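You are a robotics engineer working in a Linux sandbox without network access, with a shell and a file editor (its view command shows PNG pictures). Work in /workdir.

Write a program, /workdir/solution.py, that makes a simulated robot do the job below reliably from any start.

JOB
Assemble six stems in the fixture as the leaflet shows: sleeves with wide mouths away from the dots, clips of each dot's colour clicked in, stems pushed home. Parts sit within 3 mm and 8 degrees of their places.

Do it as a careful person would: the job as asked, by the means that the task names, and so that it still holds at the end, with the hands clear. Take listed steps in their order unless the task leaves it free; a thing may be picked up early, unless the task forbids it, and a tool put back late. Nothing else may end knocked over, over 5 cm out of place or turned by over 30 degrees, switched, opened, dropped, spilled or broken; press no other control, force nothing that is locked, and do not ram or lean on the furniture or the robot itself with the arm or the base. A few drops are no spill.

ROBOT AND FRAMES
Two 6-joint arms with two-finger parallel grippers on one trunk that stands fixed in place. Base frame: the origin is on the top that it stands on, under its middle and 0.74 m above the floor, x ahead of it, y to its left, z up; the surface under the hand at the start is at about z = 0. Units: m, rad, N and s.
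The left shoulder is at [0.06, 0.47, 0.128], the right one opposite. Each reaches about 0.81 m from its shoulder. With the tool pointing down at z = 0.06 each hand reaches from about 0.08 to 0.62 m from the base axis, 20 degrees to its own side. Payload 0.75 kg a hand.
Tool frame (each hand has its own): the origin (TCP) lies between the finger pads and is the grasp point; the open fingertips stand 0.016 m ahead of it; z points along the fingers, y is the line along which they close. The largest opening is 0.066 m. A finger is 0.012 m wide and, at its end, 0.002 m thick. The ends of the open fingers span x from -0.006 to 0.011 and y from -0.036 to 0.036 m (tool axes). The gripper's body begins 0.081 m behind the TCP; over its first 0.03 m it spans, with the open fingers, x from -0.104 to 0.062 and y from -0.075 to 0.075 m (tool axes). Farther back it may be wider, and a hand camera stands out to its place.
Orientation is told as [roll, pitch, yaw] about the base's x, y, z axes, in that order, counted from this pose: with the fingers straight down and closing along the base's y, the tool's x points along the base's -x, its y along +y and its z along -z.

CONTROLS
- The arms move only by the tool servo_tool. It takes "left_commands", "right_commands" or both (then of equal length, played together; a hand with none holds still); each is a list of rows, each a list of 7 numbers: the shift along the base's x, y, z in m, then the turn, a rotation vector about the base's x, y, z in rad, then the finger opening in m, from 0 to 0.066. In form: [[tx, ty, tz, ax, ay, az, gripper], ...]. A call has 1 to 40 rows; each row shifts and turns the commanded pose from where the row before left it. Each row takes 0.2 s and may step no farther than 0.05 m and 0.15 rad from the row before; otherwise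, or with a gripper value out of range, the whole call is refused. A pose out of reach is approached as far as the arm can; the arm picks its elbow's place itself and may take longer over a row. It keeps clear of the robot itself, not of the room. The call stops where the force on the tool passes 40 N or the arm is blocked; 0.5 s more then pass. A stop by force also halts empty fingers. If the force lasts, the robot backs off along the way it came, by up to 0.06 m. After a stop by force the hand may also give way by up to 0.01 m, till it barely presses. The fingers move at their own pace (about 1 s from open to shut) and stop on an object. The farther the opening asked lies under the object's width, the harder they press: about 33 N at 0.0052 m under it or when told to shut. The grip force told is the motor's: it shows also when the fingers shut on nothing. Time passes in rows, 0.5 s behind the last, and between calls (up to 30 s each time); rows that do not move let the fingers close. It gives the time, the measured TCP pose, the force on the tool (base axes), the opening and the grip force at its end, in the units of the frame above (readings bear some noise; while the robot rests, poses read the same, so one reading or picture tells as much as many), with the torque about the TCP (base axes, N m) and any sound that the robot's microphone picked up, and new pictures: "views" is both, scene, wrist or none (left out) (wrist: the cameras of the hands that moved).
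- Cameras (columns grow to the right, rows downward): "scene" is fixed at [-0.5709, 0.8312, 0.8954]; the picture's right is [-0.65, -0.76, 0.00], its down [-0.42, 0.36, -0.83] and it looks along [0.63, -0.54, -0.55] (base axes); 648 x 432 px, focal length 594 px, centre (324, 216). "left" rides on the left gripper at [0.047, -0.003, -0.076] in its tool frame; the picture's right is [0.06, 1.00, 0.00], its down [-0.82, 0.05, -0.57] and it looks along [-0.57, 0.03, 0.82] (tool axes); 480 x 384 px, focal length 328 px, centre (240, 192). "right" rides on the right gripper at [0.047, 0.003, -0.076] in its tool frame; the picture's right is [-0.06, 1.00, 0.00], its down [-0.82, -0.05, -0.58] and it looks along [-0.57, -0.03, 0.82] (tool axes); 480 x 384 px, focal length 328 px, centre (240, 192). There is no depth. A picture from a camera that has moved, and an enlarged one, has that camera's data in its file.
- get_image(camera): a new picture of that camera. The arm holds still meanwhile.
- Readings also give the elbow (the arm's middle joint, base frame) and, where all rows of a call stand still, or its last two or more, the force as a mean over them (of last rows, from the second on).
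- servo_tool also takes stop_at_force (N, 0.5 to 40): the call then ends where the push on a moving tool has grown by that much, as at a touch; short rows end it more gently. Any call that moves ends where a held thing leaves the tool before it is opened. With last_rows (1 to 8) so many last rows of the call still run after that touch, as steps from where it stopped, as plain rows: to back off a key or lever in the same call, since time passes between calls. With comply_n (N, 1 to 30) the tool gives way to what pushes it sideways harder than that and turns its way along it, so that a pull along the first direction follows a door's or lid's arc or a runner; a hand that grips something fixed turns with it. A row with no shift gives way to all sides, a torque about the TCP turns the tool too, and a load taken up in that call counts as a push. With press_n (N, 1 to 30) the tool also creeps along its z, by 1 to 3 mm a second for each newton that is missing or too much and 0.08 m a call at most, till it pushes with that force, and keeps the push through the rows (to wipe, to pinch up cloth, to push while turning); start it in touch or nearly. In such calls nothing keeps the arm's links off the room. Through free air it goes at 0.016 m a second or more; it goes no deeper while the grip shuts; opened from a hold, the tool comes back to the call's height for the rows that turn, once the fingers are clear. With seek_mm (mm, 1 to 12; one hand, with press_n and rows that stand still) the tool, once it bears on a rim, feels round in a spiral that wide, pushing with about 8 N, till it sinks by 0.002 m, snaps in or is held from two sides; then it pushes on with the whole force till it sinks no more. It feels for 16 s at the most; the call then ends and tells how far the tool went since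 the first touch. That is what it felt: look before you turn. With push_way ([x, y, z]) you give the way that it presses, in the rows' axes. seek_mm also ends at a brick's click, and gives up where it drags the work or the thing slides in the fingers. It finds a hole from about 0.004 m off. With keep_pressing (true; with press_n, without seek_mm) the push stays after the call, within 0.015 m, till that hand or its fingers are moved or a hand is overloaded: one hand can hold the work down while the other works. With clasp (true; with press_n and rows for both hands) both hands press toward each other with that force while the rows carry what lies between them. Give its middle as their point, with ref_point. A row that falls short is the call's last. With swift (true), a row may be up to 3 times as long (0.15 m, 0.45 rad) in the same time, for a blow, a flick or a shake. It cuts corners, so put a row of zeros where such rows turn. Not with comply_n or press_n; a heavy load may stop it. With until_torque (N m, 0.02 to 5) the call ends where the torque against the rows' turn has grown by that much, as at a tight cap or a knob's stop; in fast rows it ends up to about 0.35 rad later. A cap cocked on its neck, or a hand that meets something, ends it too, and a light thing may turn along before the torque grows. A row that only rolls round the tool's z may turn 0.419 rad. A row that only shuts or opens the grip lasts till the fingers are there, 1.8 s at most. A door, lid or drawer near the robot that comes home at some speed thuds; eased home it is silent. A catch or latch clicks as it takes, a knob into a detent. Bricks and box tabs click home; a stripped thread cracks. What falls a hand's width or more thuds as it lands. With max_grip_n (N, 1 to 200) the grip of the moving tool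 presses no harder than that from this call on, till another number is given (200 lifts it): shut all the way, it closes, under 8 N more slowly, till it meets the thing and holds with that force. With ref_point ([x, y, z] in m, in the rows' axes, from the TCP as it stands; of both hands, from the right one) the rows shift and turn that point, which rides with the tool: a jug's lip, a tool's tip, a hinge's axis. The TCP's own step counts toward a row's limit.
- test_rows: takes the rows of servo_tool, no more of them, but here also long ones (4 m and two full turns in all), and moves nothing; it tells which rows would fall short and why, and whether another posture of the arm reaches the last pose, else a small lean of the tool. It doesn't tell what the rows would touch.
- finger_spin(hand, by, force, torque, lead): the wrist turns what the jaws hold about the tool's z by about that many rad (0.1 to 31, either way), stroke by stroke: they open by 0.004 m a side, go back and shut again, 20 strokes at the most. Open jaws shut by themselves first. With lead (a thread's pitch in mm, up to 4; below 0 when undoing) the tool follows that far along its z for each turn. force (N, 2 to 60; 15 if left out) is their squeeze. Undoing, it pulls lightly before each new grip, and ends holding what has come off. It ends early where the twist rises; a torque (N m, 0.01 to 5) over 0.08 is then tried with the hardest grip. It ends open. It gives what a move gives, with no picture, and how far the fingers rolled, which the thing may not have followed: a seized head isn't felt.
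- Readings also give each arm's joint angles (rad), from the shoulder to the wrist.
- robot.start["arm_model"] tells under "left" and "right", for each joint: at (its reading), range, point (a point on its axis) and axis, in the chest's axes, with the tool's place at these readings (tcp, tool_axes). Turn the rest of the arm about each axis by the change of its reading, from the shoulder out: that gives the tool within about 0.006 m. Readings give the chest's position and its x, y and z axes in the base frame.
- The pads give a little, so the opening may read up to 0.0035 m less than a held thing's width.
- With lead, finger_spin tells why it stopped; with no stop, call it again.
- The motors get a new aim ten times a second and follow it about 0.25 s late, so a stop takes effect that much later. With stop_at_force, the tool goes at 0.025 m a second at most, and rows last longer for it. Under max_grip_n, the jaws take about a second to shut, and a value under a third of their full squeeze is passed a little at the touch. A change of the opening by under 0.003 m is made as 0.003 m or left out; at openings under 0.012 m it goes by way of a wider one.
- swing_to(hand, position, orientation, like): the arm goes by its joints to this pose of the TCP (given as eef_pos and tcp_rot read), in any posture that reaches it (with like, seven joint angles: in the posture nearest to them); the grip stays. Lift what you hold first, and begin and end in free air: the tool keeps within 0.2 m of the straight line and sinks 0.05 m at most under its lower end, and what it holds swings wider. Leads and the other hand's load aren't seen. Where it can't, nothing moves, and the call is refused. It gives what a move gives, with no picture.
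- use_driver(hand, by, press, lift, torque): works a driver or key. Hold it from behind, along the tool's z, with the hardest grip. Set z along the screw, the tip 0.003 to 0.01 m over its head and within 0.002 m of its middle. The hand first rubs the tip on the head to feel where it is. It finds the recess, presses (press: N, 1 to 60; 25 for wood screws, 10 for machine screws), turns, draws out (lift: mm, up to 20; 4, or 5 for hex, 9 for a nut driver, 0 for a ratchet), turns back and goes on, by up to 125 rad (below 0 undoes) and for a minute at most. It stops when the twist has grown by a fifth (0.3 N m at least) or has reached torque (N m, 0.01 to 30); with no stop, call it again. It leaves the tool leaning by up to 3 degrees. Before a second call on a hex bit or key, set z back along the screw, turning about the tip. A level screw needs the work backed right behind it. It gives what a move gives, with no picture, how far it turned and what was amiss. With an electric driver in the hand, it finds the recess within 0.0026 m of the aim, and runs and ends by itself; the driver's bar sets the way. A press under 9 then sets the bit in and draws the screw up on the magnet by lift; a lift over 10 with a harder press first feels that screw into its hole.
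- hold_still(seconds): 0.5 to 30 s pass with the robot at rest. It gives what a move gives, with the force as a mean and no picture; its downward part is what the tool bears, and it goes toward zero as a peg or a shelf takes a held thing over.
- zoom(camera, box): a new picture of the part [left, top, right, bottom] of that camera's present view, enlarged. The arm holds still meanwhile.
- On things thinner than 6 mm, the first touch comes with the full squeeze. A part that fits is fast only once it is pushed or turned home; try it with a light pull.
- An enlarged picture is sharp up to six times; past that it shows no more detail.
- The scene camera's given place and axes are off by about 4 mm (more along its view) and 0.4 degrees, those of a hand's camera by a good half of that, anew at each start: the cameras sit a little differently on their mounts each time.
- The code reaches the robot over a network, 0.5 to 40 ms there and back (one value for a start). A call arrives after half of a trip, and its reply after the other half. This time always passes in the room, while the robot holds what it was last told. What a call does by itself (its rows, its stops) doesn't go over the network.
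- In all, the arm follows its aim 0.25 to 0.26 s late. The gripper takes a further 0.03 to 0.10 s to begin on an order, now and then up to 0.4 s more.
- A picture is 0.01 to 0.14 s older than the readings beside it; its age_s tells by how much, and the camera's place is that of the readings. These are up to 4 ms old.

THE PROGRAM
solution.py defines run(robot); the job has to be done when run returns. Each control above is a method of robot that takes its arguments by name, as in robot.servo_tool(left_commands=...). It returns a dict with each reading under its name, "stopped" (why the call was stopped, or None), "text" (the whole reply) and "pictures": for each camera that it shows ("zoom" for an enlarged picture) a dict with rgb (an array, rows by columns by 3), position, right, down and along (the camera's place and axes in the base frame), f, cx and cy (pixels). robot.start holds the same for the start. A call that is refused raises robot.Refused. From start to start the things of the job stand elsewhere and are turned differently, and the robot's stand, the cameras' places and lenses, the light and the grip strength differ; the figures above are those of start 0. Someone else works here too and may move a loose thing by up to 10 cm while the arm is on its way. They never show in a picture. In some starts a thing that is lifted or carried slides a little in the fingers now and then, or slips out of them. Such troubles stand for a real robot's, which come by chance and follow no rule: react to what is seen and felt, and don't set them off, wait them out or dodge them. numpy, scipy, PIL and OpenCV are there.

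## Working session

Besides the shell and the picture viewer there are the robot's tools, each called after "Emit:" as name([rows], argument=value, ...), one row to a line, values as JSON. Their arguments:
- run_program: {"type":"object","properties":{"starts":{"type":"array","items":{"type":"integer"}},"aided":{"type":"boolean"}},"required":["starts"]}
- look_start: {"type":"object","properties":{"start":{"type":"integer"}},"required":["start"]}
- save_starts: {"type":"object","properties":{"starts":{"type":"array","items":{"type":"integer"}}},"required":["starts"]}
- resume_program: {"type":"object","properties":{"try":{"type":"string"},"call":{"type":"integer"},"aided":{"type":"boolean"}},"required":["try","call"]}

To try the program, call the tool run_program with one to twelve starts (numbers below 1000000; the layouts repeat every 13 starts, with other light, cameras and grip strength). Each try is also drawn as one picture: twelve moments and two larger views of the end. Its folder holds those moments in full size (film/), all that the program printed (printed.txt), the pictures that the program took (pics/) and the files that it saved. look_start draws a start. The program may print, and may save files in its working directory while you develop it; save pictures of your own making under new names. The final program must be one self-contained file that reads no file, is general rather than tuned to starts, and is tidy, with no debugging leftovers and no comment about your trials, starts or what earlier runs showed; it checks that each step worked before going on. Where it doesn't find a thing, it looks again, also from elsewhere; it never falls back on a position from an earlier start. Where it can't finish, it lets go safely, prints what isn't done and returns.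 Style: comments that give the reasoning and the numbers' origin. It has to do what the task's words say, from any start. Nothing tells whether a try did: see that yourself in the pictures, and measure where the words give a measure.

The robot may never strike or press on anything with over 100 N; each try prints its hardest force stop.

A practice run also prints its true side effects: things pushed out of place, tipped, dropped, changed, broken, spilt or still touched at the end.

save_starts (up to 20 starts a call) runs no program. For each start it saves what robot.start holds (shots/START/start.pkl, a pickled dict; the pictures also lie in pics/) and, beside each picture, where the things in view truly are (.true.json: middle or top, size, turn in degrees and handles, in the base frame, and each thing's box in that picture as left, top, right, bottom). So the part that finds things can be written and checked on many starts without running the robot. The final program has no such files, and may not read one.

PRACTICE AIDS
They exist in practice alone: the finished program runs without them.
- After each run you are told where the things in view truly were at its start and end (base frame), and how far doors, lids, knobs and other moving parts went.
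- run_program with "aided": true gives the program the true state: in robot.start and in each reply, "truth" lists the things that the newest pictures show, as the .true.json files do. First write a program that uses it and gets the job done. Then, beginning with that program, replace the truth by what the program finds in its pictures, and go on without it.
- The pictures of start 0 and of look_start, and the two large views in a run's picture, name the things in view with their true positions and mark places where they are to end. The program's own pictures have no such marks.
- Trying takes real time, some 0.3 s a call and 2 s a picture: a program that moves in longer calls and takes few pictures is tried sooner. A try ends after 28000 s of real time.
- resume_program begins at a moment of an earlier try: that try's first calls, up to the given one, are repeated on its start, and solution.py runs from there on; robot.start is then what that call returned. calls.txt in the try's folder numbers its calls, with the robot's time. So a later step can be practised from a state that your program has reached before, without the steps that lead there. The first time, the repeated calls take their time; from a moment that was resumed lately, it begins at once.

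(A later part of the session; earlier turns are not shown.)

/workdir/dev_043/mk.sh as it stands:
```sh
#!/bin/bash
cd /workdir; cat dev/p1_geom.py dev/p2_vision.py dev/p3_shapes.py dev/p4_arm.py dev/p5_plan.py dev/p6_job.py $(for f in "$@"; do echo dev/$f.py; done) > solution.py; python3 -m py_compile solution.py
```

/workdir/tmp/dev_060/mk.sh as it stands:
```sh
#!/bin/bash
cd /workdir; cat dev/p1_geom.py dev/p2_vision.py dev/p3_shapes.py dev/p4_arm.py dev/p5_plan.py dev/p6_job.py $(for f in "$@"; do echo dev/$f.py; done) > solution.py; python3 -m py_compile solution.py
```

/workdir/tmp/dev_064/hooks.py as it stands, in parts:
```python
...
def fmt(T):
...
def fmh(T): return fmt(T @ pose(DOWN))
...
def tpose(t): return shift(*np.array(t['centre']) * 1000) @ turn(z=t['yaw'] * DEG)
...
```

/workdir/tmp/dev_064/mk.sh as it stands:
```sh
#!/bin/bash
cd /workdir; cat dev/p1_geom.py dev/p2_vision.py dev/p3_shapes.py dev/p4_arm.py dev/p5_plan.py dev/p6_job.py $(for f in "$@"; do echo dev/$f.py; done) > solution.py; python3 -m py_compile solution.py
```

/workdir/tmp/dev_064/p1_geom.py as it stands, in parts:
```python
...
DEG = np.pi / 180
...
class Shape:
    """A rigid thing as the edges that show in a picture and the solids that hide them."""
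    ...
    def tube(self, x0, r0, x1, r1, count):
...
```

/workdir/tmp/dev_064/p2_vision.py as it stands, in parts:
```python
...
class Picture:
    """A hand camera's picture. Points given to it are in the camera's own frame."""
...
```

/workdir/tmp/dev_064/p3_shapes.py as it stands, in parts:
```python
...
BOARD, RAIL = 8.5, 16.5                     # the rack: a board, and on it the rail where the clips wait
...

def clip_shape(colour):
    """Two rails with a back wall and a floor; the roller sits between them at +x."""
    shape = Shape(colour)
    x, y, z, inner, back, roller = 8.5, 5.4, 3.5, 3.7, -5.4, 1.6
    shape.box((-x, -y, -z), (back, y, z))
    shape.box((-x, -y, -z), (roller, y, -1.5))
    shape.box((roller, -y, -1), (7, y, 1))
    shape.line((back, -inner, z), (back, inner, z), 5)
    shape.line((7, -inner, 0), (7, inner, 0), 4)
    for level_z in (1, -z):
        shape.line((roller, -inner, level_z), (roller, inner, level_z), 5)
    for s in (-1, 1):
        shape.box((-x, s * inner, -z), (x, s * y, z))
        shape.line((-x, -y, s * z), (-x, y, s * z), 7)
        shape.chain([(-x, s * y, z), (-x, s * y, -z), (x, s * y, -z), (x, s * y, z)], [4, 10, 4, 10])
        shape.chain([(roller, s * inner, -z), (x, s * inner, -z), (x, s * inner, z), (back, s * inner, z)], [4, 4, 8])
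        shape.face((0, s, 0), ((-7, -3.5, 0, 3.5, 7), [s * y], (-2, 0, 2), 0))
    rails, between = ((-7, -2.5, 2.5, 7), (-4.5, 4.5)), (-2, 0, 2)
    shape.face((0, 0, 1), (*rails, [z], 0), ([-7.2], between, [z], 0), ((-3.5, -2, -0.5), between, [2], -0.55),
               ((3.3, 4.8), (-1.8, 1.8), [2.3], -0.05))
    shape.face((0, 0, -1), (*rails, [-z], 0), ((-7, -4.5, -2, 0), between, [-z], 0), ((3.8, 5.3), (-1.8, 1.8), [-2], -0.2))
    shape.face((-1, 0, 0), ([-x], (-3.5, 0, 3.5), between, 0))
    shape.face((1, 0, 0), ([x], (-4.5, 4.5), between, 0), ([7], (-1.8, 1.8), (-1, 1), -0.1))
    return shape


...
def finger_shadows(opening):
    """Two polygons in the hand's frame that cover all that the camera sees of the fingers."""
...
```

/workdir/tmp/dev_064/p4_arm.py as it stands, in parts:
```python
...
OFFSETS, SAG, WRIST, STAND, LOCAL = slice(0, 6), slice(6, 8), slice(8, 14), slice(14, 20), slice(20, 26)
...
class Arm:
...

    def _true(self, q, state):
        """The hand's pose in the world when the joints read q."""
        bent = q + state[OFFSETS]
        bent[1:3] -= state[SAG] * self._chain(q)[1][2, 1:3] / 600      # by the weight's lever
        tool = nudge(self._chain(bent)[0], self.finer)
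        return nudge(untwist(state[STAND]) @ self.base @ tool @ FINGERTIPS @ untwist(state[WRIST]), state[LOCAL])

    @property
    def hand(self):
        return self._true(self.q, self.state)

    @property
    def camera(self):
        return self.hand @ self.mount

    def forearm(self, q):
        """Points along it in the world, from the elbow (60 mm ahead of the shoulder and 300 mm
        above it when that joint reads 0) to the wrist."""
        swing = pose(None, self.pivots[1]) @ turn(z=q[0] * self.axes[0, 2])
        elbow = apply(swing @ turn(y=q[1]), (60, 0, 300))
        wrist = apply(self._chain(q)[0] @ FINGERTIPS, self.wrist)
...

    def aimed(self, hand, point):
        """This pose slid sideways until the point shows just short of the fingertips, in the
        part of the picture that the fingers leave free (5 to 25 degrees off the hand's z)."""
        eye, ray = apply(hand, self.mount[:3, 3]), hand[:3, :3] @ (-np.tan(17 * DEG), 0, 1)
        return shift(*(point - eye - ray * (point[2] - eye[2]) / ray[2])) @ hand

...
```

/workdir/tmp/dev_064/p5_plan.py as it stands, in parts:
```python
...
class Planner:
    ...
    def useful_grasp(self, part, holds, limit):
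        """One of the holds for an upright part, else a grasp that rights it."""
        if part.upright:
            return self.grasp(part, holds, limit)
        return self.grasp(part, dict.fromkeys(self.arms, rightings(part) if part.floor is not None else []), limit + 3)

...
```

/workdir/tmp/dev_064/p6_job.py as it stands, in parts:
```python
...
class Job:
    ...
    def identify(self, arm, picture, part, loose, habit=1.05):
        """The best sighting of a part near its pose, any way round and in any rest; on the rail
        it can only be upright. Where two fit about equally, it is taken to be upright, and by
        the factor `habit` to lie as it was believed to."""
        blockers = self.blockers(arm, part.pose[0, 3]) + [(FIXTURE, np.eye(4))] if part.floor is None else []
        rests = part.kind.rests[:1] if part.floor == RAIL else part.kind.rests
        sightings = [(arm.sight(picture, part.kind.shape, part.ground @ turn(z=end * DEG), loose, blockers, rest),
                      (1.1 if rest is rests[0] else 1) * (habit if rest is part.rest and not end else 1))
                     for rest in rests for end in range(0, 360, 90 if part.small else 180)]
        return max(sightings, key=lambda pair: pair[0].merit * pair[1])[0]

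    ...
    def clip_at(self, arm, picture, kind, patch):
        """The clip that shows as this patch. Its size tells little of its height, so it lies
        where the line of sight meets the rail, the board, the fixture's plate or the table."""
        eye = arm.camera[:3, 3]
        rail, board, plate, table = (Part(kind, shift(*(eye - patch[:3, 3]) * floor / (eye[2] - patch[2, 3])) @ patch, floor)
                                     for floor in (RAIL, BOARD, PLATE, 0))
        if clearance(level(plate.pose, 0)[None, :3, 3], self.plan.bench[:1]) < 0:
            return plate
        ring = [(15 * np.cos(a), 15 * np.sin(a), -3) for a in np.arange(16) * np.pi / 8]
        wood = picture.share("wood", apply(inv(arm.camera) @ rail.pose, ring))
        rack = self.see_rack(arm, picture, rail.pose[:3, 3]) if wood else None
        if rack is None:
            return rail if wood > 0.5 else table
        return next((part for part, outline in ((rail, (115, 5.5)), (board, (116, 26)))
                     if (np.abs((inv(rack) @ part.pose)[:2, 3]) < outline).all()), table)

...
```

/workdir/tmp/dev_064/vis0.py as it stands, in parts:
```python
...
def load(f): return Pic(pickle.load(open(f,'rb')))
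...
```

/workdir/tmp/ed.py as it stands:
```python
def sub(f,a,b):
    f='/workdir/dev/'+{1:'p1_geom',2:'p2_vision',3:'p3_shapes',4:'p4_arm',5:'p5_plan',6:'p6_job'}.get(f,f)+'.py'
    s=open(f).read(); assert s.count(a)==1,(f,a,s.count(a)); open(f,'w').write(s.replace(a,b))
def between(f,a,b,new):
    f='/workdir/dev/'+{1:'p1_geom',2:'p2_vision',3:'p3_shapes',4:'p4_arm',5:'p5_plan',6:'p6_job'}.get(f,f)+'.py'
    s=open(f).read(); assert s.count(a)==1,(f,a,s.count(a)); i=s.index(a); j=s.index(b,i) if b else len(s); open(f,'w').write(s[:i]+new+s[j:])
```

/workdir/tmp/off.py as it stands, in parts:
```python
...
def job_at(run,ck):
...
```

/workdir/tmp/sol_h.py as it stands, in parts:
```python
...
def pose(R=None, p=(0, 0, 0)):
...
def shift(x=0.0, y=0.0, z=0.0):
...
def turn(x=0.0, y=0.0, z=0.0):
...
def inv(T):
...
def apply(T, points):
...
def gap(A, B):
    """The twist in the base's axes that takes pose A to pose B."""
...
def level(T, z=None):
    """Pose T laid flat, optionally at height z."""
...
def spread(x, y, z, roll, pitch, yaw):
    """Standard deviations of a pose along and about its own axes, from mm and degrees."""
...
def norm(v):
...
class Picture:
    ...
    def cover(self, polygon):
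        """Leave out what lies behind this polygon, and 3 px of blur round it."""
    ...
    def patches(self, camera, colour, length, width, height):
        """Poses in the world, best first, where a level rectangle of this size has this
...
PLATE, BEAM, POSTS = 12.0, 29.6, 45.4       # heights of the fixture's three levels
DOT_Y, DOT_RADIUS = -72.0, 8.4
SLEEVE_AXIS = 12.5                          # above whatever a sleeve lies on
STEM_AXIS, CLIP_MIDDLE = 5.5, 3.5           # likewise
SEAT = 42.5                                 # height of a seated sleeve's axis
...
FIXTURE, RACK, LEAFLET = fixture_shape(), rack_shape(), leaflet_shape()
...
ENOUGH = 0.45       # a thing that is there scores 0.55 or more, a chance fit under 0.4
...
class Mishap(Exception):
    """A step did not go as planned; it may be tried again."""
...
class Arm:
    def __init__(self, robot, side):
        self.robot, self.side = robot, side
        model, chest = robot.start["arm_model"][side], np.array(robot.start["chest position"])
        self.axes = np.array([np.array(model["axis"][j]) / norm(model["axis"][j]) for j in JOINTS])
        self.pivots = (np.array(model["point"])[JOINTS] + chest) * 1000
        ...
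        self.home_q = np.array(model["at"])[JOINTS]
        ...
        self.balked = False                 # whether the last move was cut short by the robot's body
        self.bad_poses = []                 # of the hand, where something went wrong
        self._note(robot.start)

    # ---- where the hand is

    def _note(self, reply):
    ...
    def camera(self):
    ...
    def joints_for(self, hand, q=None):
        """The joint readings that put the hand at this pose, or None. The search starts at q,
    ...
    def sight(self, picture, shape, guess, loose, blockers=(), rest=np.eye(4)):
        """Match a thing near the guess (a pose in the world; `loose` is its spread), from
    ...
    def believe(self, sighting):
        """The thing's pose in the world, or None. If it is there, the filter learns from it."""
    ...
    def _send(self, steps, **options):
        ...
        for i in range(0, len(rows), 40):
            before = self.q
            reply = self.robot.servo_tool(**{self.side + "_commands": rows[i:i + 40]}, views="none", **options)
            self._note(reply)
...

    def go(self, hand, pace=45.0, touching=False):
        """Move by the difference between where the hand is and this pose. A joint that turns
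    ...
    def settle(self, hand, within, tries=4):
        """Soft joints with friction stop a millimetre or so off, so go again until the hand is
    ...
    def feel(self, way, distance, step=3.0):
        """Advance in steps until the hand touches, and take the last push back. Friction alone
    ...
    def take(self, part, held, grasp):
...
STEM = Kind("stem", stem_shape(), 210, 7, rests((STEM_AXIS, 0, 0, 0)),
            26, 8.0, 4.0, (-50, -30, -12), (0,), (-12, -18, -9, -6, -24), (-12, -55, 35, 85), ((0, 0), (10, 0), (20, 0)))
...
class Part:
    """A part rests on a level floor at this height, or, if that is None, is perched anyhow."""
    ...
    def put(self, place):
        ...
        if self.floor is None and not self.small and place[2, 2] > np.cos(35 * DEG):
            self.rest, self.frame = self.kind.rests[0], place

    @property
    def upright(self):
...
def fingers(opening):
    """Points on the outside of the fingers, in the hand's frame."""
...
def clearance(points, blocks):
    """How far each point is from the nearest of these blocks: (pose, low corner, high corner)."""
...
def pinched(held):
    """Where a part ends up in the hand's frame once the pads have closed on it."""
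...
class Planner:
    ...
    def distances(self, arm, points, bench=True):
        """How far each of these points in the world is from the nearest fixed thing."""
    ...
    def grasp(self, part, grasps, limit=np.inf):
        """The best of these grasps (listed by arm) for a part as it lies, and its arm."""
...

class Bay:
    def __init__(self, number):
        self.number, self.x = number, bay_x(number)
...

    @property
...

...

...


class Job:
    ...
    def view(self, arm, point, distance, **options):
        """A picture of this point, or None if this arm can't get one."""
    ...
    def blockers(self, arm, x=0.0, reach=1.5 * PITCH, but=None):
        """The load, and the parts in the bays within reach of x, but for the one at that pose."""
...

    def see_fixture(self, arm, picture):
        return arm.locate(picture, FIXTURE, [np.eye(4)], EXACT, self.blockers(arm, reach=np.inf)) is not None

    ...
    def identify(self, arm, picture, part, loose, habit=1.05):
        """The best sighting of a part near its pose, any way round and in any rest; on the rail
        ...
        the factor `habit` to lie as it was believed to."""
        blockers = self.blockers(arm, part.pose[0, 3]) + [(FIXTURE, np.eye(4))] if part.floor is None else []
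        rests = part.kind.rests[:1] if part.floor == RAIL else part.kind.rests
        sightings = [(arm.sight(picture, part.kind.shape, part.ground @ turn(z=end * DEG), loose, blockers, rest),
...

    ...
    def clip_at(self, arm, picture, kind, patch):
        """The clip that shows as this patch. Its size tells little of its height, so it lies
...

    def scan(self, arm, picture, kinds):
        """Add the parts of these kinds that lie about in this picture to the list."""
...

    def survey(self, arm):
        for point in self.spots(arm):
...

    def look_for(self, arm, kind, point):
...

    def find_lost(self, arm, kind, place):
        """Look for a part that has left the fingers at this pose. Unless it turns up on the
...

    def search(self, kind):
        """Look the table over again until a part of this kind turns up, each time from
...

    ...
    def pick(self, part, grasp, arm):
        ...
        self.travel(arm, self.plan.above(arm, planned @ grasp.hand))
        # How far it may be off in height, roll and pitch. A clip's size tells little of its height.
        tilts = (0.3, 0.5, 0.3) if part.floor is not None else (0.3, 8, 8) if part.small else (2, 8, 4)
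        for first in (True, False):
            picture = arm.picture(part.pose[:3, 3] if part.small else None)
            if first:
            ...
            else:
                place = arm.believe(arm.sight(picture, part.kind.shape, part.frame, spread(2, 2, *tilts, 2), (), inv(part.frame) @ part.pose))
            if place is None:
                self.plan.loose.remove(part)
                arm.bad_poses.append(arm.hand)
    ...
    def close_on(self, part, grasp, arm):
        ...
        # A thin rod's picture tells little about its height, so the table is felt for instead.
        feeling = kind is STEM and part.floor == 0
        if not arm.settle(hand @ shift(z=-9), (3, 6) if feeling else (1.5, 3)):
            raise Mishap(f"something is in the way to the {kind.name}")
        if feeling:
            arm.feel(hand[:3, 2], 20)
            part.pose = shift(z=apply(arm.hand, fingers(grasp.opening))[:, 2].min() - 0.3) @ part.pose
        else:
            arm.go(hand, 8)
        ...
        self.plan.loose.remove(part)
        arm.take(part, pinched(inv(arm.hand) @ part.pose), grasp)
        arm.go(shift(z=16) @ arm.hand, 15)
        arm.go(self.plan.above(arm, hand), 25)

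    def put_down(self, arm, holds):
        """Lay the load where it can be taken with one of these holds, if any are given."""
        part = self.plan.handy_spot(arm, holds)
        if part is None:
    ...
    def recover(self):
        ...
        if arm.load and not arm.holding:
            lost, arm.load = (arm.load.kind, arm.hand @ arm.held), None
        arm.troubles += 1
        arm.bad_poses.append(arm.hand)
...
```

```bash
cd /workdir; cat tmp/r.sh; cat tmp/ov.sh; cat dev/hooks.py | head -120; ls runs/064_start240/ck; tmp/ov.sh 064_start240 2 1.0 666 668 && echo ok
```

```text
#!/bin/bash
# usage: r.sh run from to -> moves between those calls
awk -F'[][]' -v a=$2 -v b=$3 '{split($2,x," "); if (x[1]>=a && x[1]<=b) print}' $(ls -d /workdir/runs/$1* | head -1)/log.txt | grep -v "match\|located (0.0\|TRUTH\|known" | cut -c1-${4:-150}
#!/bin/bash
# usage: ov.sh run_dir_glob cols scale n1 n2 ...
r=$(ls -d /workdir/runs/$1* | head -1); c=$2; s=$3; shift 3
python3 /workdir/tmp/grid.py /workdir/tmp/a.png $c $s $(for n in "$@"; do if [ -f $r/o/$n.jpg ]; then echo $r/o/$n.jpg; elif [ -f $r/$n.jpg ]; then echo $r/$n.jpg; else echo $r/$n.png; fi; done)

# ============================== development hooks
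import pickle, time, sys, os, warnings
warnings.simplefilter('ignore')
np.set_printoptions(suppress=True, linewidth=220, precision=2)
_log = open('log.txt', 'a', buffering=1)
_raw = open('raw.pkl', 'ab')
DBG = dict(calls=0, pics=0, clock=0, truth=None, save=True)
def log(*a): print(f"[{DBG['calls']} {DBG['clock']:.0f}s]", *a, file=_log)
def fmt(T):
    e = Rotation.from_matrix(T[:3, :3]).as_euler('xyz') / DEG
    return f"({T[0,3]:.1f},{T[1,3]:.1f},{T[2,3]:.1f}|{e[0]:.1f},{e[1]:.1f},{e[2]:.1f})"
def fmh(T): return fmt(T @ pose(DOWN))
class Spy:
    def __init__(s, r): pickle.dump({a: b for a, b in r.start.items() if a != 'pictures'}, open('start.pkl', 'wb')); s.r = r; s.start = r.start; s.Refused = r.Refused
    def __getattr__(s, n):
        f = getattr(s.r, n)
        def g(**k):
            if n == 'servo_tool': flush_pics()
            DBG['calls'] += 1; r = f(**k); DBG['clock'] = r.get('clock', DBG['clock'])
            if r.get('truth'): DBG['truth'] = r['truth']
            if n == 'servo_tool':
                pickle.dump((DBG['calls'], k, {a: b for a, b in r.items() if a not in ('pictures', 'truth', 'text')}), _raw); _raw.flush()
                h = 'left' if 'left_commands' in k else 'right'; rows = np.array(k[h + '_commands'])
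                ex = {a: b for a, b in r.items() if not (a.startswith(('left_', 'right_', 'chest', 'stops so', 'stopped in')) or a.endswith('z of') or a in ('clock', 'text', 'pictures', 'truth', 'arm_model') or b is None)}
                more = [l for l in r['text'].split('\n') if l and not l.startswith(('left', 'right', 'chest', 'clock', 'truth', 'heard', 'stop'))]
                if more: ex['text'] = more
                log(' ', h[0], len(rows), (rows[:, :3].sum(0) * 1000).round(1), f"g{rows[-1,6]*1000:.0f}", {a: b for a, b in k.items() if 'commands' not in a and a != 'views'} or '', '->', (np.array(r[h + '_eef_pos']) * 1000).round(1), 'F', r[h + '_force'], f"w{r[h+'_gripper_width']*1000:.1f}", ex or '')
            return r
        return g
_pinit = Picture.__init__
def _pi(s, data):
    _pinit(s, data); DBG['pics'] += 1; s.n = DBG['calls']; s.data = data; s.ms = []; s.truth = DBG['truth']
Picture.__init__ = _pi
_minit = Match.__init__
NAMES = {id(FIXTURE): 'fix', id(SLEEVE.shape): 'sleeve', id(STEM.shape): 'stem', id(LEAFLET): 'leaf', **{id(k.shape): 'clip' for k in CLIPS.values()}}
def _mi(s, picture, shape, guess, cov, blockers=()):
    t = time.time(); _minit(s, picture, shape, guess, cov, blockers); name = NAMES.get(id(shape), 'other')
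    d = twist(inv(guess) @ s.pose); d[3:] /= DEG
    picture.ms.append(dict(name=name, colour=shape.colour, guess=guess, cov=cov, pose=s.pose, score=s.score, merit=s.merit, blockers=[(NAMES.get(id(a)), b) for a, b in blockers], px=s._view(s.pose)[0]))
    log(f"   match {name} pic{picture.n} score {s.score:.2f} n {s.seen} d {d.round(1)} wh {s.whole:.2f} m {s.merit:.3g} {time.time()-t:.2f}s")
    if picture not in PENDING: PENDING.append(picture)
PENDING = []
def flush_pics():
    while PENDING:
        picture = PENDING.pop()
        if not DBG['save']: continue
        over = cv2.resize(cv2.convertScaleAbs(picture.rgb, alpha=1.35), None, fx=2, fy=2, interpolation=cv2.INTER_CUBIC)
        for m in picture.ms:
            if any(o['name'] == m['name'] and o['merit'] > m['merit'] and norm(o['pose'][:3, 3] - m['pose'][:3, 3]) < 30 for o in picture.ms): continue
            px = m['px']
            for u in ((px[picture.shows(px)] + .5) * 2 - .5).round().astype(int): over[u[1]:u[1] + 2, u[0]:u[0] + 2] = dict(fix=(0, 255, 255), sleeve=(255, 255, 0)).get(m['name'], (255, 255, 255))
        os.makedirs('o', exist_ok=True); cv2.imwrite(f'o/{picture.n}.jpg', over[..., ::-1])
        pickle.dump(dict(data={k: v for k, v in picture.data.items() if k != 'rgb'}, png=cv2.imencode('.png', picture.rgb)[1], free=np.packbits(picture.free), ms=[{k: v for k, v in m.items() if k != 'px'} for m in picture.ms], arm=getattr(picture, 'arm', None), truth=picture.truth), open(f'o/{picture.n}.pkl', 'wb'))
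Match.__init__ = _mi
_apic = Arm.picture
def _ap(s, *a, **k):
    p = _apic(s, *a, **k); p.arm = dict(side=s.side, hand=s.hand, mount=s.mount, q=s.q, width=s.width, base=s.base); return p
Arm.picture = _ap
def snap(arm, name, box=None):
    r = arm.robot.get_image(camera=arm.side) if box is None else arm.robot.zoom(camera=arm.side, box=box)
    cv2.imwrite(name + '.png', list(r['pictures'].values())[0]['rgb'][..., ::-1])
def truth(kind): return [t for t in DBG['truth'] if kind in t['name']]
def brief(kind): return [(t['centre'], t['yaw'], t['tilt'], t['foot_top_z']) for t in truth(kind) if t['centre'][2] > 0.028]
def tpose(t): return shift(*np.array(t['centre']) * 1000) @ turn(z=t['yaw'] * DEG)
GLOB = dict(FIXTURE=FIXTURE, SLEEVE=SLEEVE, STEM=STEM, **{'c' + k: v for k, v in CLIPS.items()})
GLOB.update({f'{k}r{i}': r for k, v in list(GLOB.items()) if k != 'FIXTURE' for i, r in enumerate(v.rests)})
CLS = dict(Bay=Bay, Picture=Picture, Job=Job, Arm=Arm, Planner=Planner, Part=Part, Grasp=Grasp)
def _flat(o, seen):
    for k, v in GLOB.items():
        if o is v: return ('#g', k)
    if isinstance(o, Spy): return ('#r',)
    if isinstance(o, Grasp): return ('#t', [_flat(v, seen) for v in o])
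    if isinstance(o, Picture): return ('#o', 'Picture', id(o), {k: ('#v', getattr(o, k)) for k in ('f', 'centre', 'size')})
    if type(o).__name__ in CLS:
        if id(o) in seen: return ('#ref', id(o))
        seen.add(id(o)); return ('#o', type(o).__name__, id(o), {k: _flat(v, seen) for k, v in o.__dict__.items() if k != 'failures'})
    if isinstance(o, dict): return ('#d', [(_flat(k, seen), _flat(v, seen)) for k, v in o.items()])
    if isinstance(o, (list, tuple)): return ('#l' if isinstance(o, list) else '#u', [_flat(v, seen) for v in o])
    return ('#v', o)
def _unflat(f, robot, seen):
    u = lambda x: _unflat(x, robot, seen); t = f[0]
    if t == '#g': return GLOB[f[1]]
    if t == '#r': return robot
    if t == '#t': return Grasp(*map(u, f[1]))
    if t == '#ref': return seen[f[1]]
    if t == '#o':
        o = seen[f[2]] = CLS[f[1]].__new__(CLS[f[1]]); o.__dict__.update({k: u(v) for k, v in f[3].items()}); return o
    if t == '#d': return {u(k): u(v) for k, v in f[1]}
    if t == '#l': return [u(v) for v in f[1]]
    if t == '#u': return tuple(u(v) for v in f[1])
    return f[1]
def save_job(job, name):
    os.makedirs('ck', exist_ok=True); pickle.dump((_flat(job, set()), DBG['calls']), open(f'ck/{name}.pkl', 'wb')); log('CHECKPOINT', name, DBG['calls'])
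def load_job(robot, f):
    d, DBG['calls'] = pickle.load(open(f, 'rb')); old = _unflat(d, robot, {})
    job = Job(robot); fresh = job.arms; job.__dict__.update(old.__dict__)
    for a, b in zip(job.arms, fresh):
        a.__dict__.update({k: v for k, v in b.__dict__.items() if k not in a.__dict__}); a._note(robot.start)
    for p in job.plan.loose: p.__dict__.setdefault('looks', 0)
    for b in job.bays: b.__dict__.update({k: v for k, v in Bay(b.number).__dict__.items() if k not in b.__dict__})
    return job
def wrap(cls, name, before=None, after=None):
    f = getattr(cls, name)
    def g(*a, **k):
        if before: before(*a, **k)
        r = f(*a, **k)
        if after: after(r, *a, **k)
        return r
    setattr(cls, name, g)
T0 = time.time()
def _loc(r, a, p, shape, guesses, *b, **k):
    log('  located', NAMES.get(id(shape)), 'NONE' if r is None else fmt(r), 'hand', fmh(a.hand))
wrap(Arm, 'believe', after=lambda r, a, s: log('  located', 'NONE' if r is None else fmt(r), f'score {s.score:.2f}', 'hand', fmh(a.hand)))
wrap(Arm, 'locate_held', after=lambda r, a, p, shape, guess, *b, **k: log('  held', fmt(pose(DOWN) @ guess), '->', 'NONE' if r is None else fmt(pose(DOWN) @ r)))
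wrap(Arm, 'go', after=lambda r, a, h, *b, **k: log('  go', fmh(h), 'off', gap(h, a.hand)[:3].round(1)))
wrap(Arm, 'lean', after=lambda r, a, e: log('  lean', e.round(0), fmh(a.hand)))
wrap(Arm, 'feel', after=lambda r, a, *b, **k: log('  felt', fmh(a.hand)))
wrap(Job, 'scan', after=lambda r, j, *b: log(' known', [(p.kind.name, p.pose[:2, 3].round().astype(int).tolist(), int(heading(p.ground) / DEG), int(np.arccos(p.rest[2, 2]) / DEG), round(float(p.score), 2)) for p in j.plan.loose]))
wrap(Job, 'prepare', after=lambda r, j: log('PREPARED', ''.join(b.colour[0] for b in j.bays), len(j.plan.loose), fmt(inv(j.arms[0].base)), fmt(inv(j.arms[1].base)), [(p.kind.name[:2], *p.pose[:3, 3].round().astype(int).tolist(), round(float(p.score), 2)) for p in j.plan.loose]))
clip0.pkl
clip1.pkl
clip2.pkl
clip3.pkl
clip4.pkl
clip5.pkl
sleeve0.pkl
sleeve1.pkl
sleeve2.pkl
sleeve3.pkl
sleeve4.pkl
sleeve5.pkl
stem0.pkl
stem1.pkl
stem2.pkl
ok
```

View /workdir/tmp/a.png

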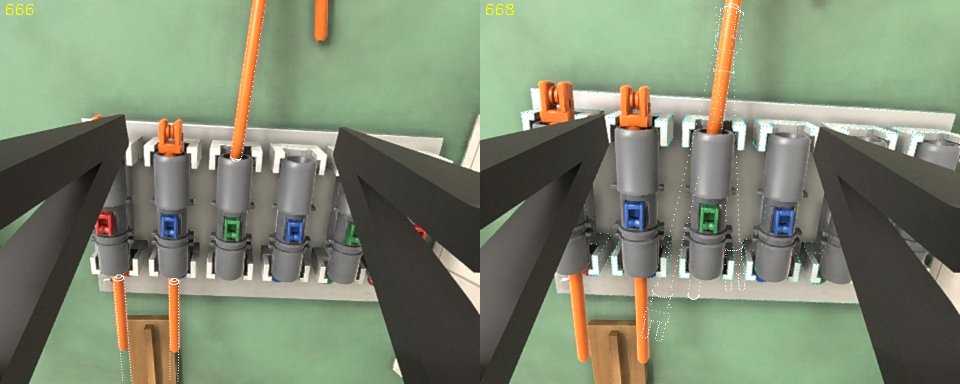

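```bash
cd /workdir; grep -n "ENOUGH =" dev/p*.py; for f in runs/0[3-6]*/log.txt; do grep -B14 "MISHAP.*slipped\|ERROR.*slipped" $f | grep "slipped\|  go " | tail -n 4 | awk -v f=$(basename $(dirname $f)) '{print f, $0}' | cut -c1-130; done | tail -n 60; sed -n 120,170p dev/hooks.py | cut -c1-220
```

```text
dev/p4_arm.py:25:ENOUGH = 0.45       # a thing that is there scores 0.55 or more, a chance fit under 0.4
034_start1 [426 593s]   go (-22.4,-1.0,70.8|-1.0,9.5,87.5) off [-0.2 -0.5 -0.6]
034_start1 [427 594s]   go (-22.3,-2.4,61.9|-1.3,9.1,87.5) off [-1.4 -0.2  0.4]
034_start1 [429 596s]   go (-23.7,-2.4,77.8|-1.0,9.2,87.5) off [-0.5 -0.5 -2.7]
034_start1 [430 598s] MISHAP the green clip has slipped out
042_start107 [1039 1389s]   go (-266.8,260.0,17.4|-20.0,0.0,-112.2) off [ 0.9 -0.8 -0.7]
042_start107 [1040 1390s]   go (-269.1,260.9,10.9|-20.0,0.0,-112.2) off [-0.3 -0.5  0.9]
042_start107 [1047 1395s]   go (-271.3,261.1,20.7|-19.9,0.0,-112.0) off [ 0.1 -1.4  0.6]
042_start107 [1048 1397s] MISHAP the stem has slipped out
043_start120 [278 481s]   go (233.3,-307.2,90.0|17.9,1.1,-15.6) off [5.2 0.4 0.7]
043_start120 [279 487s]   go (194.3,-281.0,90.0|0.0,0.5,-75.5) off [-3.1 -0.5 -0. ]
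043_start120 [280 489s]   go (194.1,-280.5,25.2|0.0,0.5,-75.5) off [-0.7  1.1  4.9]
043_start120 [281 489s] MISHAP the sleeve has slipped out
043_start123 [117 261s]   go (-190.5,114.2,25.6|-33.9,12.5,14.9) off [ 2.4 -3.3  3.2]
043_start123 [118 262s]   go (-190.8,110.1,19.9|-33.9,12.5,14.9) off [-0.2 -1.1  0.2]
043_start123 [119 264s]   go (-191.0,104.8,12.6|-33.9,12.5,14.9) off [-0.2 -0.5 -0.2]
043_start123 [121 266s] MISHAP the sleeve has slipped out
045_start126 [583 853s]   go (-40.3,343.2,9.3|0.1,-12.0,-74.9) off [-0.1 -0.3 -0.2]
045_start126 [590 858s]   go (-42.1,340.7,17.8|-0.4,-12.0,-74.5) off [ 0.1 -0.3  1. ]
045_start126 [591 860s]   go (-45.6,355.2,90.0|-0.3,-12.0,-74.6) off [ 0.9 -2.6 -1.6]
045_start126 [592 863s] MISHAP the stem has slipped out
045_start133 [520 806s]   go (-238.8,-239.0,26.9|-10.0,0.0,-68.5) off [0.2 1.3 0.3]
045_start133 [521 808s]   go (-240.2,-239.6,18.0|-10.0,0.0,-68.5) off [-0.5  0.9  0.1]
045_start133 [523 810s]   go (-240.9,-239.0,33.7|-10.2,-0.2,-68.3) off [0.7 2.6 2. ]
045_start133 [524 812s] MISHAP the red clip has slipped out
045_start137 [618 886s]   go (174.0,462.6,8.7|0.1,-12.1,-90.9) off [ 0.4 -0.1 -0. ]
045_start137 [625 891s]   go (173.7,459.9,16.3|-0.3,-12.4,-90.9) off [ 0.1 -1.7 -0.3]
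045_start137 [626 893s]   go (175.1,474.8,90.0|-0.7,-12.6,-90.9) off [ 3.  -3.2 -0. ]
045_start137 [627 896s] MISHAP the stem has slipped out
054_start160 [382 664s]   go (-325.8,-272.1,25.3|46.0,-10.5,87.9) off [ 0.1  1.  -0.3]
054_start160 [383 665s]   go (-330.8,-271.0,20.6|46.0,-10.5,87.9) off [1.1 0.4 0.6]
054_start160 [384 666s]   go (-337.2,-269.6,14.4|46.0,-10.5,87.9) off [-1.  -0.4  1.2]
054_start160 [386 669s] MISHAP the sleeve has slipped out
060_start221 [212 344s]   go (69.6,-407.5,7.2|-0.0,8.0,-80.2) off [2.7 0.7 1.2]
060_start221 [213 345s]   go (69.6,-407.5,8.4|-0.4,8.1,-80.2) off [-0.7  0.4 -1.7]
060_start221 [215 348s]   go (67.9,-406.9,22.9|-0.9,8.2,-80.2) off [2.9 1.6 2. ]
060_start221 [216 350s] MISHAP the sleeve has slipped out
060_start222 [390 650s]   go (-128.2,-299.5,19.1|-0.2,-8.2,-92.4) off [-1.7 -0.9 -1.4]
060_start222 [391 652s]   go (-128.2,-299.5,17.6|-0.2,-8.2,-92.4) off [-0.2  0.3 -0.6]
060_start222 [392 653s]   go (-128.2,-299.5,18.7|-0.3,-8.2,-92.4) off [1.  0.5 2. ]
060_start222 [394 656s] MISHAP the blue clip has slipped out
060_start229 [459 807s]   go (-101.6,-349.8,36.0|-0.3,-23.3,93.0) off [1.1 1.7 2.1]
060_start229 [460 809s]   go (-99.6,-380.3,90.0|-0.0,-23.0,92.6) off [ 1.6 -1.  -0.3]
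060_start229 [461 812s]   go (89.1,-232.2,89.8|-0.1,-0.0,85.0) off [ 1.  -2.  -5.1]
060_start229 [462 815s] MISHAP the green clip has slipped out
064_start233 [309 563s]   go (-140.7,-481.0,15.4|18.0,0.0,111.6) off [ 0.5 -0.9 -1.2]
064_start233 [310 564s]   go (-143.3,-482.0,6.8|18.0,0.0,111.6) off [ 0.1 -0.2 -0.3]
064_start233 [312 566s]   go (-144.3,-482.3,22.2|18.3,0.2,111.4) off [-2.6 -0.3  0.2]
064_start233 [313 568s] MISHAP the sleeve has slipped out
064_start240 [654 1081s]   go (-26.4,344.7,8.0|-0.2,-11.8,-91.0) off [0.2 0.6 0. ]
064_start240 [660 1086s]   go (-26.6,342.5,17.7|-0.5,-12.1,-91.3) off [ 0.3 -0.1 -0. ]
064_start240 [661 1088s]   go (-24.2,360.7,90.0|0.0,-12.0,-91.3) off [ 1.2 -2.5 -0.4]
064_start240 [662 1091s] MISHAP the stem has slipped out
wrap(Job, 'prepare', after=lambda r, j: log('PREPARED', ''.join(b.colour[0] for b in j.bays), len(j.plan.loose), fmt(inv(j.arms[0].base)), fmt(inv(j.arms[1].base)), [(p.kind.name[:2], *p.pose[:3, 3].round().astype(int).t
wrap(Job, 'choose', after=lambda r, j, *b: log(' CHOSE', r and (r[0].kind.name, fmt(r[0].pose), r[2].side, round(float(r[1].cost), 1), fmh(r[1].hand), 'square' if r[1].square else 'SHUNT')))
def _att(j, step, bay, *b):
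    (step in bay.lacks()) and save_job(j, f'{step.split()[-1]}{bay.number}'); (step in bay.lacks()) and log('STEP', step, bay.number, f'real {time.time()-T0:.0f}s')
wrap(Job, 'attempt', before=_att)
_merr = Mishap.__init__
def _mm(s, *a): _merr(s, *a); log('MISHAP', *a); DBG['mishap'] = True
Mishap.__init__ = _mm
def allthings(robot):
    r = robot.get_image(camera='scene'); cv2.imwrite(f"scene{DBG['calls']}.jpg", r['pictures']['scene']['rgb'][..., ::-1])
    return [(''.join(w[:3] for w in t['name'].split()[-2:]), [int(round(v * 1000)) for v in t['centre']], t['yaw'], t['tilt']) for t in r.get('truth') or []]
def _rec(j, *b):
    import traceback; e = sys._getframe(2).f_locals.get('mishap')
    if e is not None and not isinstance(e, Mishap): log('MISHAP ERROR', ''.join(traceback.format_exception(e))[-900:])
    if DBG['truth']: log('TRUTH', allthings(j.busy.robot))
wrap(Job, 'recover', before=_rec)
wrap(Job, 'run', after=lambda r, j: DBG['truth'] and log('FINAL', allthings(j.busy.robot)))
def _chk(r, j, a, p, bay):
    if DBG['truth']: log('  TRUE', [(t['name'].split()[-1], [int(round(v * 1000)) for v in t['centre']], t['yaw'], t['tilt']) for t in DBG['truth'] if t['centre'][2] > 0.028 and abs(t['centre'][0] * 1000 - apply(inv(a.ba
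wrap(Job, 'check_sleeve', after=_chk)
_run = run
def run(robot):
    try: main(Spy(robot))
    finally: flush_pics(); log('END', f'real {time.time()-T0:.0f}s')
main = _run
```

```bash
cd /workdir; cat > tmp/e65.py <<'EOF'
import sys; sys.path.insert(0,'/workdir/tmp')
from ed import *
sub(5, '''            self.rest, self.frame = self.kind.rests[0], place
''', '''            self.rest, self.frame = self.kind.rests[0], place
            self.ground = level(place) @ turn(y=-np.arcsin(place[2, 0])) @ inv(self.rest)
''')
sub(6, '''class Bay:
''', '''def perches(eye, patch):
    """The stems that would show as this patch if they leant on the fixture with one end on the
    table, or lay across it. The heights are for the plate, the beams, the posts and the sleeves."""
    ends = apply(patch, [(-105, 0, 0), (105, 0, 0)]) - eye
    leanings = [(STEM_AXIS, z) for z in (17, 45, 70, 95)]
    for heights in leanings + [pair[::-1] for pair in leanings] + [(50, 50), (62, 62)]:
        a, b = eye + ends * ((heights - eye[2]) / ends[:, 2])[:, None]
        x, y, z = (b - a) / norm(b - a)
        yield Part(STEM, shift(*(a + b) / 2) @ turn(z=np.arctan2(y, x)) @ turn(y=-np.arcsin(z)))


class Bay:
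''')
sub(6, '''        blockers = self.blockers(arm, part.pose[0, 3]) + [(FIXTURE, np.eye(4))] if part.floor is None else []
        rests =''', '''        blockers = self.around(arm, part)
        rests =''')
sub(6, '''    def see_fixture(self, arm, picture):
''', '''    def around(self, arm, part):
        """What may hide some of a part that lies about."""
        return self.blockers(arm, part.pose[0, 3]) + [(FIXTURE, np.eye(4))] if part.floor is None else []

    def see_fixture(self, arm, picture):
''')
between(6, '    def scan(self', '    def survey(self', '''    def parts_at(self, arm, picture, kind, patch):
        """The ways in which a part that shows as this patch may lie."""
        plan, part = self.plan, Part(kind, patch, 0)
        if kind is STEM and clearance(apply(part.pose, kind.shape.core), plan.bench[:1]).min() < 0:
            return list(perches(arm.camera[:3, 3], patch))
        if part.small:
            part = self.clip_at(arm, picture, kind, patch)
        middle = level(part.pose, 5)[None, :3, 3]
        # All that can lie flat on the fixture is a clip beside the cradles, and a dot is none.
        dots = [(shift(bay.x, DOT_Y), (-10, -10, 0), (10, 10, PLATE)) for bay in self.bays if bay.colour in (None, kind.shape.colour)]
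        barred = plan.bench[1:2] + dots if part.floor == PLATE else plan.bench[:1]
        return [part] if min(plan.distances(arm, middle, False), clearance(middle, barred)) >= 0 else []

    def scan(self, arm, picture, kinds):
        """Add the parts of these kinds that lie about in this picture to the list."""
        plan = self.plan
        for bay in self.bays:
            if bay.stem is not None:
                picture.cover(apply(inv(arm.camera) @ bay.stem, [(-112, -9, 0), (112, -9, 0), (112, 9, 0), (-112, 9, 0)]))
        for kind in kinds:
            for patch in picture.patches(arm.camera, kind.shape.colour, kind.length, kind.width, kind.rests[0][2, 3])[:8]:
                parts = self.parts_at(arm, picture, kind, patch)
                if not parts:
                    continue
                close = arm.picture(parts[0].pose[:3, 3]) if parts[0].small else picture
                loose = spread(2 + kind.length / 30, 3, 0.3, 0.5, 0.3, 1 + 200 / kind.length) if len(parts) == 1 else spread(15, 3, 4, 0.5, 2, 2)
                best = max((self.identify(arm, close, part, loose) for part in parts), key=lambda sighting: sighting.merit)
                found = Part(kind, best.pose, parts[0].floor, best.score * best.whole)
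                same = [other for other in plan.loose if other.kind is kind and
                        (np.abs(apply(inv(other.frame), found.pose[:3, 3])[:2]) < (kind.length * 0.7 + 8, 20)).all()]
                if best.score > ENOUGH and best.whole > 0.6 and all(other.score < found.score for other in same):
                    plan.loose = [other for other in plan.loose if other not in same] + [found]

''')
between(6, '    def find_lost(self', '    def search(self', '''    def find_lost(self, arm, kind, *places):
        """Look for a part that has left the fingers at one of these poses. Unless it turns up on
        the table, it may have come to rest on the fixture below, at any of its levels."""
        known = len(self.plan.loose)
        for place in places:
            self.look_for(arm, kind, place[:3, 3] * (1, 1, 0))
            if len(self.plan.loose) > known:
                return
        for place in places:
            over = clearance(level(place, 0)[None, :3, 3], self.plan.bench[:1])[0] < kind.length / 2
            picture = over and self.view(arm, level(place, SEAT)[:3, 3], 220)
            if picture and self.see_fixture(arm, picture):
                best = max((self.identify(arm, picture, Part(kind, level(place, z) @ kind.rests[0]), spread(10, 10, 4, 10, 6, 8))
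                            for z in (PLATE, BEAM, POSTS, SEAT + SLEEVE_AXIS)), key=lambda sighting: sighting.merit)
                if best.score > ENOUGH:
                    self.plan.loose.append(Part(kind, best.pose))
                    return

''')
sub(6, '''        # How far it may be off in height, roll and pitch. A clip's size tells little of its height.
        tilts = (0.3, 0.5, 0.3) if part.floor is not None else (0.3, 8, 8) if part.small else (2, 8, 4)
''', '''        # How far it may be off in height, roll and pitch. A clip's size tells little of its
        # height, a stem's outline little of its roll.
        tilts = (0.3, 0.5, 0.3) if part.floor is not None else {"sleeve": (2, 8, 4), "stem": (8, 0.5, 4)}.get(part.kind.name, (0.3, 8, 8))
''')
sub(6, '''                place = arm.believe(arm.sight(picture, part.kind.shape, part.frame, spread(2, 2, *tilts, 2), (), inv(part.frame) @ part.pose))
''', '''                place = arm.believe(arm.sight(picture, part.kind.shape, part.frame, spread(2, 2, *tilts, 2),
                                              self.around(arm, part) if part.kind is STEM else (), inv(part.frame) @ part.pose))
''')
sub(6, '''        feeling = kind is STEM and part.floor == 0
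        if not arm.settle(hand @ shift(z=-9), (3, 6) if feeling else (1.5, 3)):
            raise Mishap(f"something is in the way to the {kind.name}")
        if feeling:
            arm.feel(hand[:3, 2], 20)
            part.pose = shift(z=apply(arm.hand, fingers(grasp.opening))[:, 2].min() - 0.3) @ part.pose
''', '''        # A perched one is taken up to 5 mm deeper than it seems to need.
        if not arm.settle(hand @ shift(z=-9), (3, 6) if kind is STEM else (1.5, 3)):
            raise Mishap(f"something is in the way to the {kind.name}")
        if kind is STEM:
            arm.feel(hand[:3, 2], 12 if part.floor is None else 20)
            if part.floor == 0:
                part.pose = shift(z=apply(arm.hand, fingers(grasp.opening))[:, 2].min() - 0.3) @ part.pose
''')
sub(6, '''        arm.take(part, pinched(inv(arm.hand) @ part.pose), grasp)
        arm.go(shift(z=16) @ arm.hand, 15)
''', '''        arm.take(part, pinched(inv(arm.hand) @ part.pose), grasp)
        if kind is STEM and 20 < apply(part.pose, (108, 0, 0))[2] < SEAT + 12 and part.pose[2, 0] > 0.07:
            # Its tip may be in a sleeve's mouth, by 30 mm at most on such a slant.
            hand = shift(*level(part.pose)[:3, 0] * -45) @ arm.hand
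            arm.go(hand, 8)
        arm.go(shift(z=16) @ arm.hand, 15)
''')
sub(6, '''            lost, arm.load = (arm.load.kind, arm.hand @ arm.held), None
''', '''            # The hand stops late: the part may lie anywhere along the last 160 mm of its way.
            back = -gap(arm.origin, arm.hand)[:3] * (1, 1, 0)
            trail = [shift(*back * d / (norm(back) + 1)) @ arm.hand @ arm.held for d in (0, 55, 110, 165) if d < norm(back) + 25]
            lost, arm.load = (arm.load.kind, *trail), None
''')
sub(4, '''        self.bad_poses = []                 # of the hand, where something went wrong
        self._note(robot.start)
''', '''        self.bad_poses = []                 # of the hand, where something went wrong
        self._note(robot.start)
        self.origin = self.hand             # where the last move began
''')
sub(4, '''        before = self.q
        q = self.joints_for(hand, before if''', '''        before, self.origin = self.q, self.hand
        q = self.joints_for(hand, before if''')
EOF
python3 tmp/e65.py && dev/mk.sh hooks && cp solution.py tmp/sol_h.py && cat tmp/off.py off.py 2>/dev/null | head -60
```

```text
import sys,pickle,os; os.chdir('/workdir/tmp'); sys.path.insert(0,'/workdir/tmp')
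from sol_h import *
class Fake:
    class Refused(Exception): pass
def job_at(run,ck):
    import glob; r=glob.glob(f'/workdir/runs/{run}*')[0]; f=Fake(); f.start=pickle.load(open(r+'/start.pkl','rb')); return load_job(f,f'{r}/ck/{ck}.pkl')
Fake.test_rows=lambda s,**k: dict(text='every row is in reach')
```

```bash
cd /workdir/tmp; cat >> off.py <<'EOF'

def shot(job, run, n):
    import glob; r=glob.glob(f'/workdir/runs/{run}*')[0]; d=pickle.load(open(f'{r}/o/{n}.pkl','rb')); a=d['arm']
    arm=job.arms[a['side']=='left']; arm.q=a['q']; arm.base=a['base']; arm.mount=a['mount']; arm.width=a['width']
    for _ in range(4): arm.state[LOCAL]+=gap(arm.hand,a['hand'])
    p=Picture(dict(d['data'],rgb=cv2.imdecode(d['png'],1)))
    for polygon in finger_shadows(arm.width): p.cover(apply(inv(arm.mount), polygon))
    return arm,p,d['truth']
EOF
cat > t65.py <<'EOF'
from off import *
import time
for n in (666,668):
    job=job_at('064_start240','stem2'); job.plan.loose=[]
    arm,p,tr=shot(job,'064_start240',n)
    t=time.time(); job.scan(arm,p,[STEM]); print(n,time.time()-t,fmh(arm.hand),[(fmt(x.pose),x.floor,round(x.score,2)) for x in job.plan.loose])
    print([(fmt(m_['pose']),round(m_['score'],2),round(m_['merit'])) for m_ in sorted([dict(m,pose=arm.camera@m['pose']) for m in p.ms],key=lambda m:-m['merit'])[:5]])
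    print([(fmt(arm.base@tpose(t)),t['tilt']) for t in tr if 'stem' in t['name']])
EOF
python3 t65.py
```

```text
666 6.1376800537109375 (-27.5,90.9,179.6|-0.4,15.0,-90.3) []
[('(-14.1,154.8,36.6|0.1,-16.5,-96.0)', np.float64(0.68), 64), ('(-18.1,123.7,64.1|0.1,-25.1,-96.3)', np.float64(0.65), 63), ('(-14.7,157.7,58.6|-0.0,1.4,-95.3)', np.float64(0.77), 60), ('(-14.1,149.5,25.4|0.1,-10.4,-95.8)', np.float64(0.93), 48), ('(-13.9,146.0,11.9|0.0,-3.3,-95.5)', np.float64(0.95), 47)]
[('(-188.6,312.4,5.7|0.1,0.2,-146.5)', 1), ('(-203.0,241.2,5.6|-0.0,-0.3,11.5)', 1), ('(-8.2,134.9,26.4|0.3,0.1,-95.5)', 90), ('(31.0,242.2,6.6|0.3,0.0,-82.5)', 1), ('(-63.8,-35.6,40.0|0.3,0.0,-89.5)', 0), ('(-111.8,-36.0,39.8|0.3,0.0,-89.5)', 0)]
668 6.112844228744507 (-25.8,66.6,145.3|0.1,15.1,-90.0) []
[('(-18.1,114.9,42.1|-0.7,-20.8,-96.0)', np.float64(0.68), 63), ('(-14.1,120.7,61.3|-1.0,-23.7,-95.9)', np.float64(0.65), 56), ('(-15.8,133.7,25.5|-0.4,-10.1,-95.8)', np.float64(0.93), 34), ('(-17.3,119.5,28.2|0.4,10.0,84.3)', np.float64(0.92), 33), ('(-15.8,130.2,12.4|-0.1,-3.2,-95.5)', np.float64(0.95), 33)]
[('(-188.6,312.4,5.7|0.1,0.2,-146.5)', 1), ('(-203.0,241.2,5.6|-0.0,-0.3,11.5)', 1), ('(-8.2,134.9,26.4|0.3,0.1,-95.5)', 90), ('(31.0,242.2,6.6|0.3,0.0,-82.5)', 1), ('(-63.8,-35.6,40.0|0.3,0.0,-89.5)', 0), ('(-111.8,-36.0,39.8|0.3,0.0,-89.5)', 0)]
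```

```bash
cd /workdir; grep -n "FIXTURE\b.*=\|^LEAFLET\|^RACK\|^def " dev/p3_shapes.py; tail -5 dev/p3_shapes.py; cat > tmp/e65b.py <<'EOF'
import sys; sys.path.insert(0,'/workdir/tmp')
from ed import *
between(6, 'def perches(eye', 'class Bay:', '')
between(6, '    def around(self', '    def see_fixture(self', '')
sub(6, '''        blockers = self.around(arm, part)
''', '''        blockers = self.blockers(arm, part.pose[0, 3]) + [(FIXTURE, np.eye(4))] if part.floor is None and part.shape is not ROD else []
''')
sub(6, '''        sightings = [(arm.sight(picture, part.kind.shape, part.ground''', '''        sightings = [(arm.sight(picture, part.shape, part.ground''')
sub(6, '''                place = arm.believe(arm.sight(picture, part.kind.shape, part.frame, spread(2, 2, *tilts, 2),
                                              self.around(arm, part) if part.kind is STEM else (), inv(part.frame) @ part.pose))
''', '''                place = arm.believe(arm.sight(picture, part.shape, part.frame, spread(2, 2, *tilts, 2), (), inv(part.frame) @ part.pose))
''')
sub(6, '''"stem": (8, 0.5, 4)}''', '''"stem": (15, 0.5, 10)}''')
sub(6, '''        eye = arm.camera[:3, 3]
        rail, board, plate, table = (Part(kind, shift(*(eye - patch[:3, 3]) * floor / (eye[2] - patch[2, 3])) @ patch, floor)
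                                     for floor in (RAIL, BOARD, PLATE, 0))
''', '''        rail, board, plate, table = (Part(kind, arm.lifted(patch, floor), floor) for floor in (RAIL, BOARD, PLATE, 0))
''')
sub(4, '''    def aimed(self, hand, point):''', '''    def lifted(self, place, rise):
        """This pose moved along the camera's line of sight until it lies so much higher."""
        ray = self.camera[:3, 3] - place[:3, 3]
        return shift(*ray * rise / ray[2]) @ place

    def aimed(self, hand, point):''')
between(6, '    def parts_at(self', '    def survey(self', '''    def part_at(self, arm, picture, kind, patch):
        """The part that shows as this patch, or None if there can't be one."""
        plan, part = self.plan, Part(kind, patch, 0)
        if kind is STEM and clearance(apply(part.pose, kind.shape.core), plan.bench[:1]).min() < 0:
            return Part(kind, arm.lifted(patch, BEAM))      # it leans on the fixture, or lies across it
        if part.small:
            part = self.clip_at(arm, picture, kind, patch)
        middle = level(part.pose, 5)[None, :3, 3]
        # All that can lie flat on the fixture is a clip beside the cradles, and a dot is none.
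        dots = [(shift(bay.x, DOT_Y), (-10, -10, 0), (10, 10, PLATE)) for bay in self.bays if bay.colour in (None, kind.shape.colour)]
        barred = plan.bench[1:2] + dots if part.floor == PLATE else plan.bench[:1]
        return part if min(plan.distances(arm, middle, False), clearance(middle, barred)) >= 0 else None

    def scan(self, arm, picture, kinds):
        """Add the parts of these kinds that lie about in this picture to the list."""
        plan = self.plan
        for bay in self.bays:
            if bay.stem is not None:
                picture.cover(apply(inv(arm.camera) @ bay.stem, [(-112, -9, 0), (112, -9, 0), (112, 9, 0), (-112, 9, 0)]))
        for kind in kinds:
            for patch in picture.patches(arm.camera, kind.shape.colour, kind.length, kind.width, kind.rests[0][2, 3])[:8]:
                part = self.part_at(arm, picture, kind, patch)
                if part is None:
                    continue
                best = self.identify(arm, arm.picture(part.pose[:3, 3]) if part.small else picture, part,
                                     spread(2 + kind.length / 30, 3, 0.3, 0.5, 0.3, 1 + 200 / kind.length))
                found = Part(kind, best.pose, part.floor, best.score * best.whole)
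                same = [other for other in plan.loose if other.kind is kind and
                        (np.abs(apply(inv(other.frame), found.pose[:3, 3])[:2]) < (kind.length * 0.7 + 8, 20)).all()]
                if best.score > ENOUGH and best.whole > 0.6 and all(other.score < found.score for other in same):
                    plan.loose = [other for other in plan.loose if other not in same] + [found]

''')
sub(6, '''        if kind is STEM and 20 < apply(part.pose, (108, 0, 0))[2] < SEAT + 12 and part.pose[2, 0] > 0.07:
            # Its tip may be in a sleeve's mouth, by 30 mm at most on such a slant.
            hand = shift(*level(part.pose)[:3, 0] * -45) @ arm.hand
''', '''        if part.shape is ROD and abs(part.pose[2, 0]) > np.sin(4 * DEG):
            # Its upper end may be in a sleeve's mouth, though by 30 mm at most on such a slant.
            hand = shift(*level(part.pose)[:3, 0] * -45 * np.sign(part.pose[2, 0])) @ arm.hand
''')
sub(5, '''    @property
    def small(self):''', '''    @property
    def shape(self):
        return ROD if self.kind is STEM and self.floor is None else self.kind.shape

    @property
    def small(self):''')
sub(5, '''        if part.upright:
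            return self.grasp(part, holds, limit)''', '''        if part.upright and part.shape is not ROD:
            return self.grasp(part, holds, limit)''')
sub(3, '''def clip_shape(colour):''', '''def rod_shape():
    """The middle of a stem's shaft. That is all that surely shows of one that is perched."""
    shape = Shape("orange", 60)
    shape.tube(-68, 4.5, 68, 4.5, 40)
    return shape


def clip_shape(colour):''')
EOF
python3 tmp/e65b.py
```

```text
16:def bay_x(bay):
20:def fixture_shape():
46:def sleeve_shape():
84:def stem_shape():
105:def clip_shape(colour):
131:def rack_shape():
139:def leaflet_shape():
146:def finger_shape(opening):
156:def finger_shadows(opening):
162:FIXTURE, RACK, LEAFLET = fixture_shape(), rack_shape(), leaflet_shape()
    outline = np.array([(-30, 7, -70), (-5, 0, 0), (5, 0, 0), (5, 1.8, 0), (14, 21, -44), (15, 70, -44), (-30, 70, -70)])
    return [(outline + (0, opening / 2, 0)) * (1, s, 1) for s in (-1, 1)]


FIXTURE, RACK, LEAFLET = fixture_shape(), rack_shape(), leaflet_shape()
```

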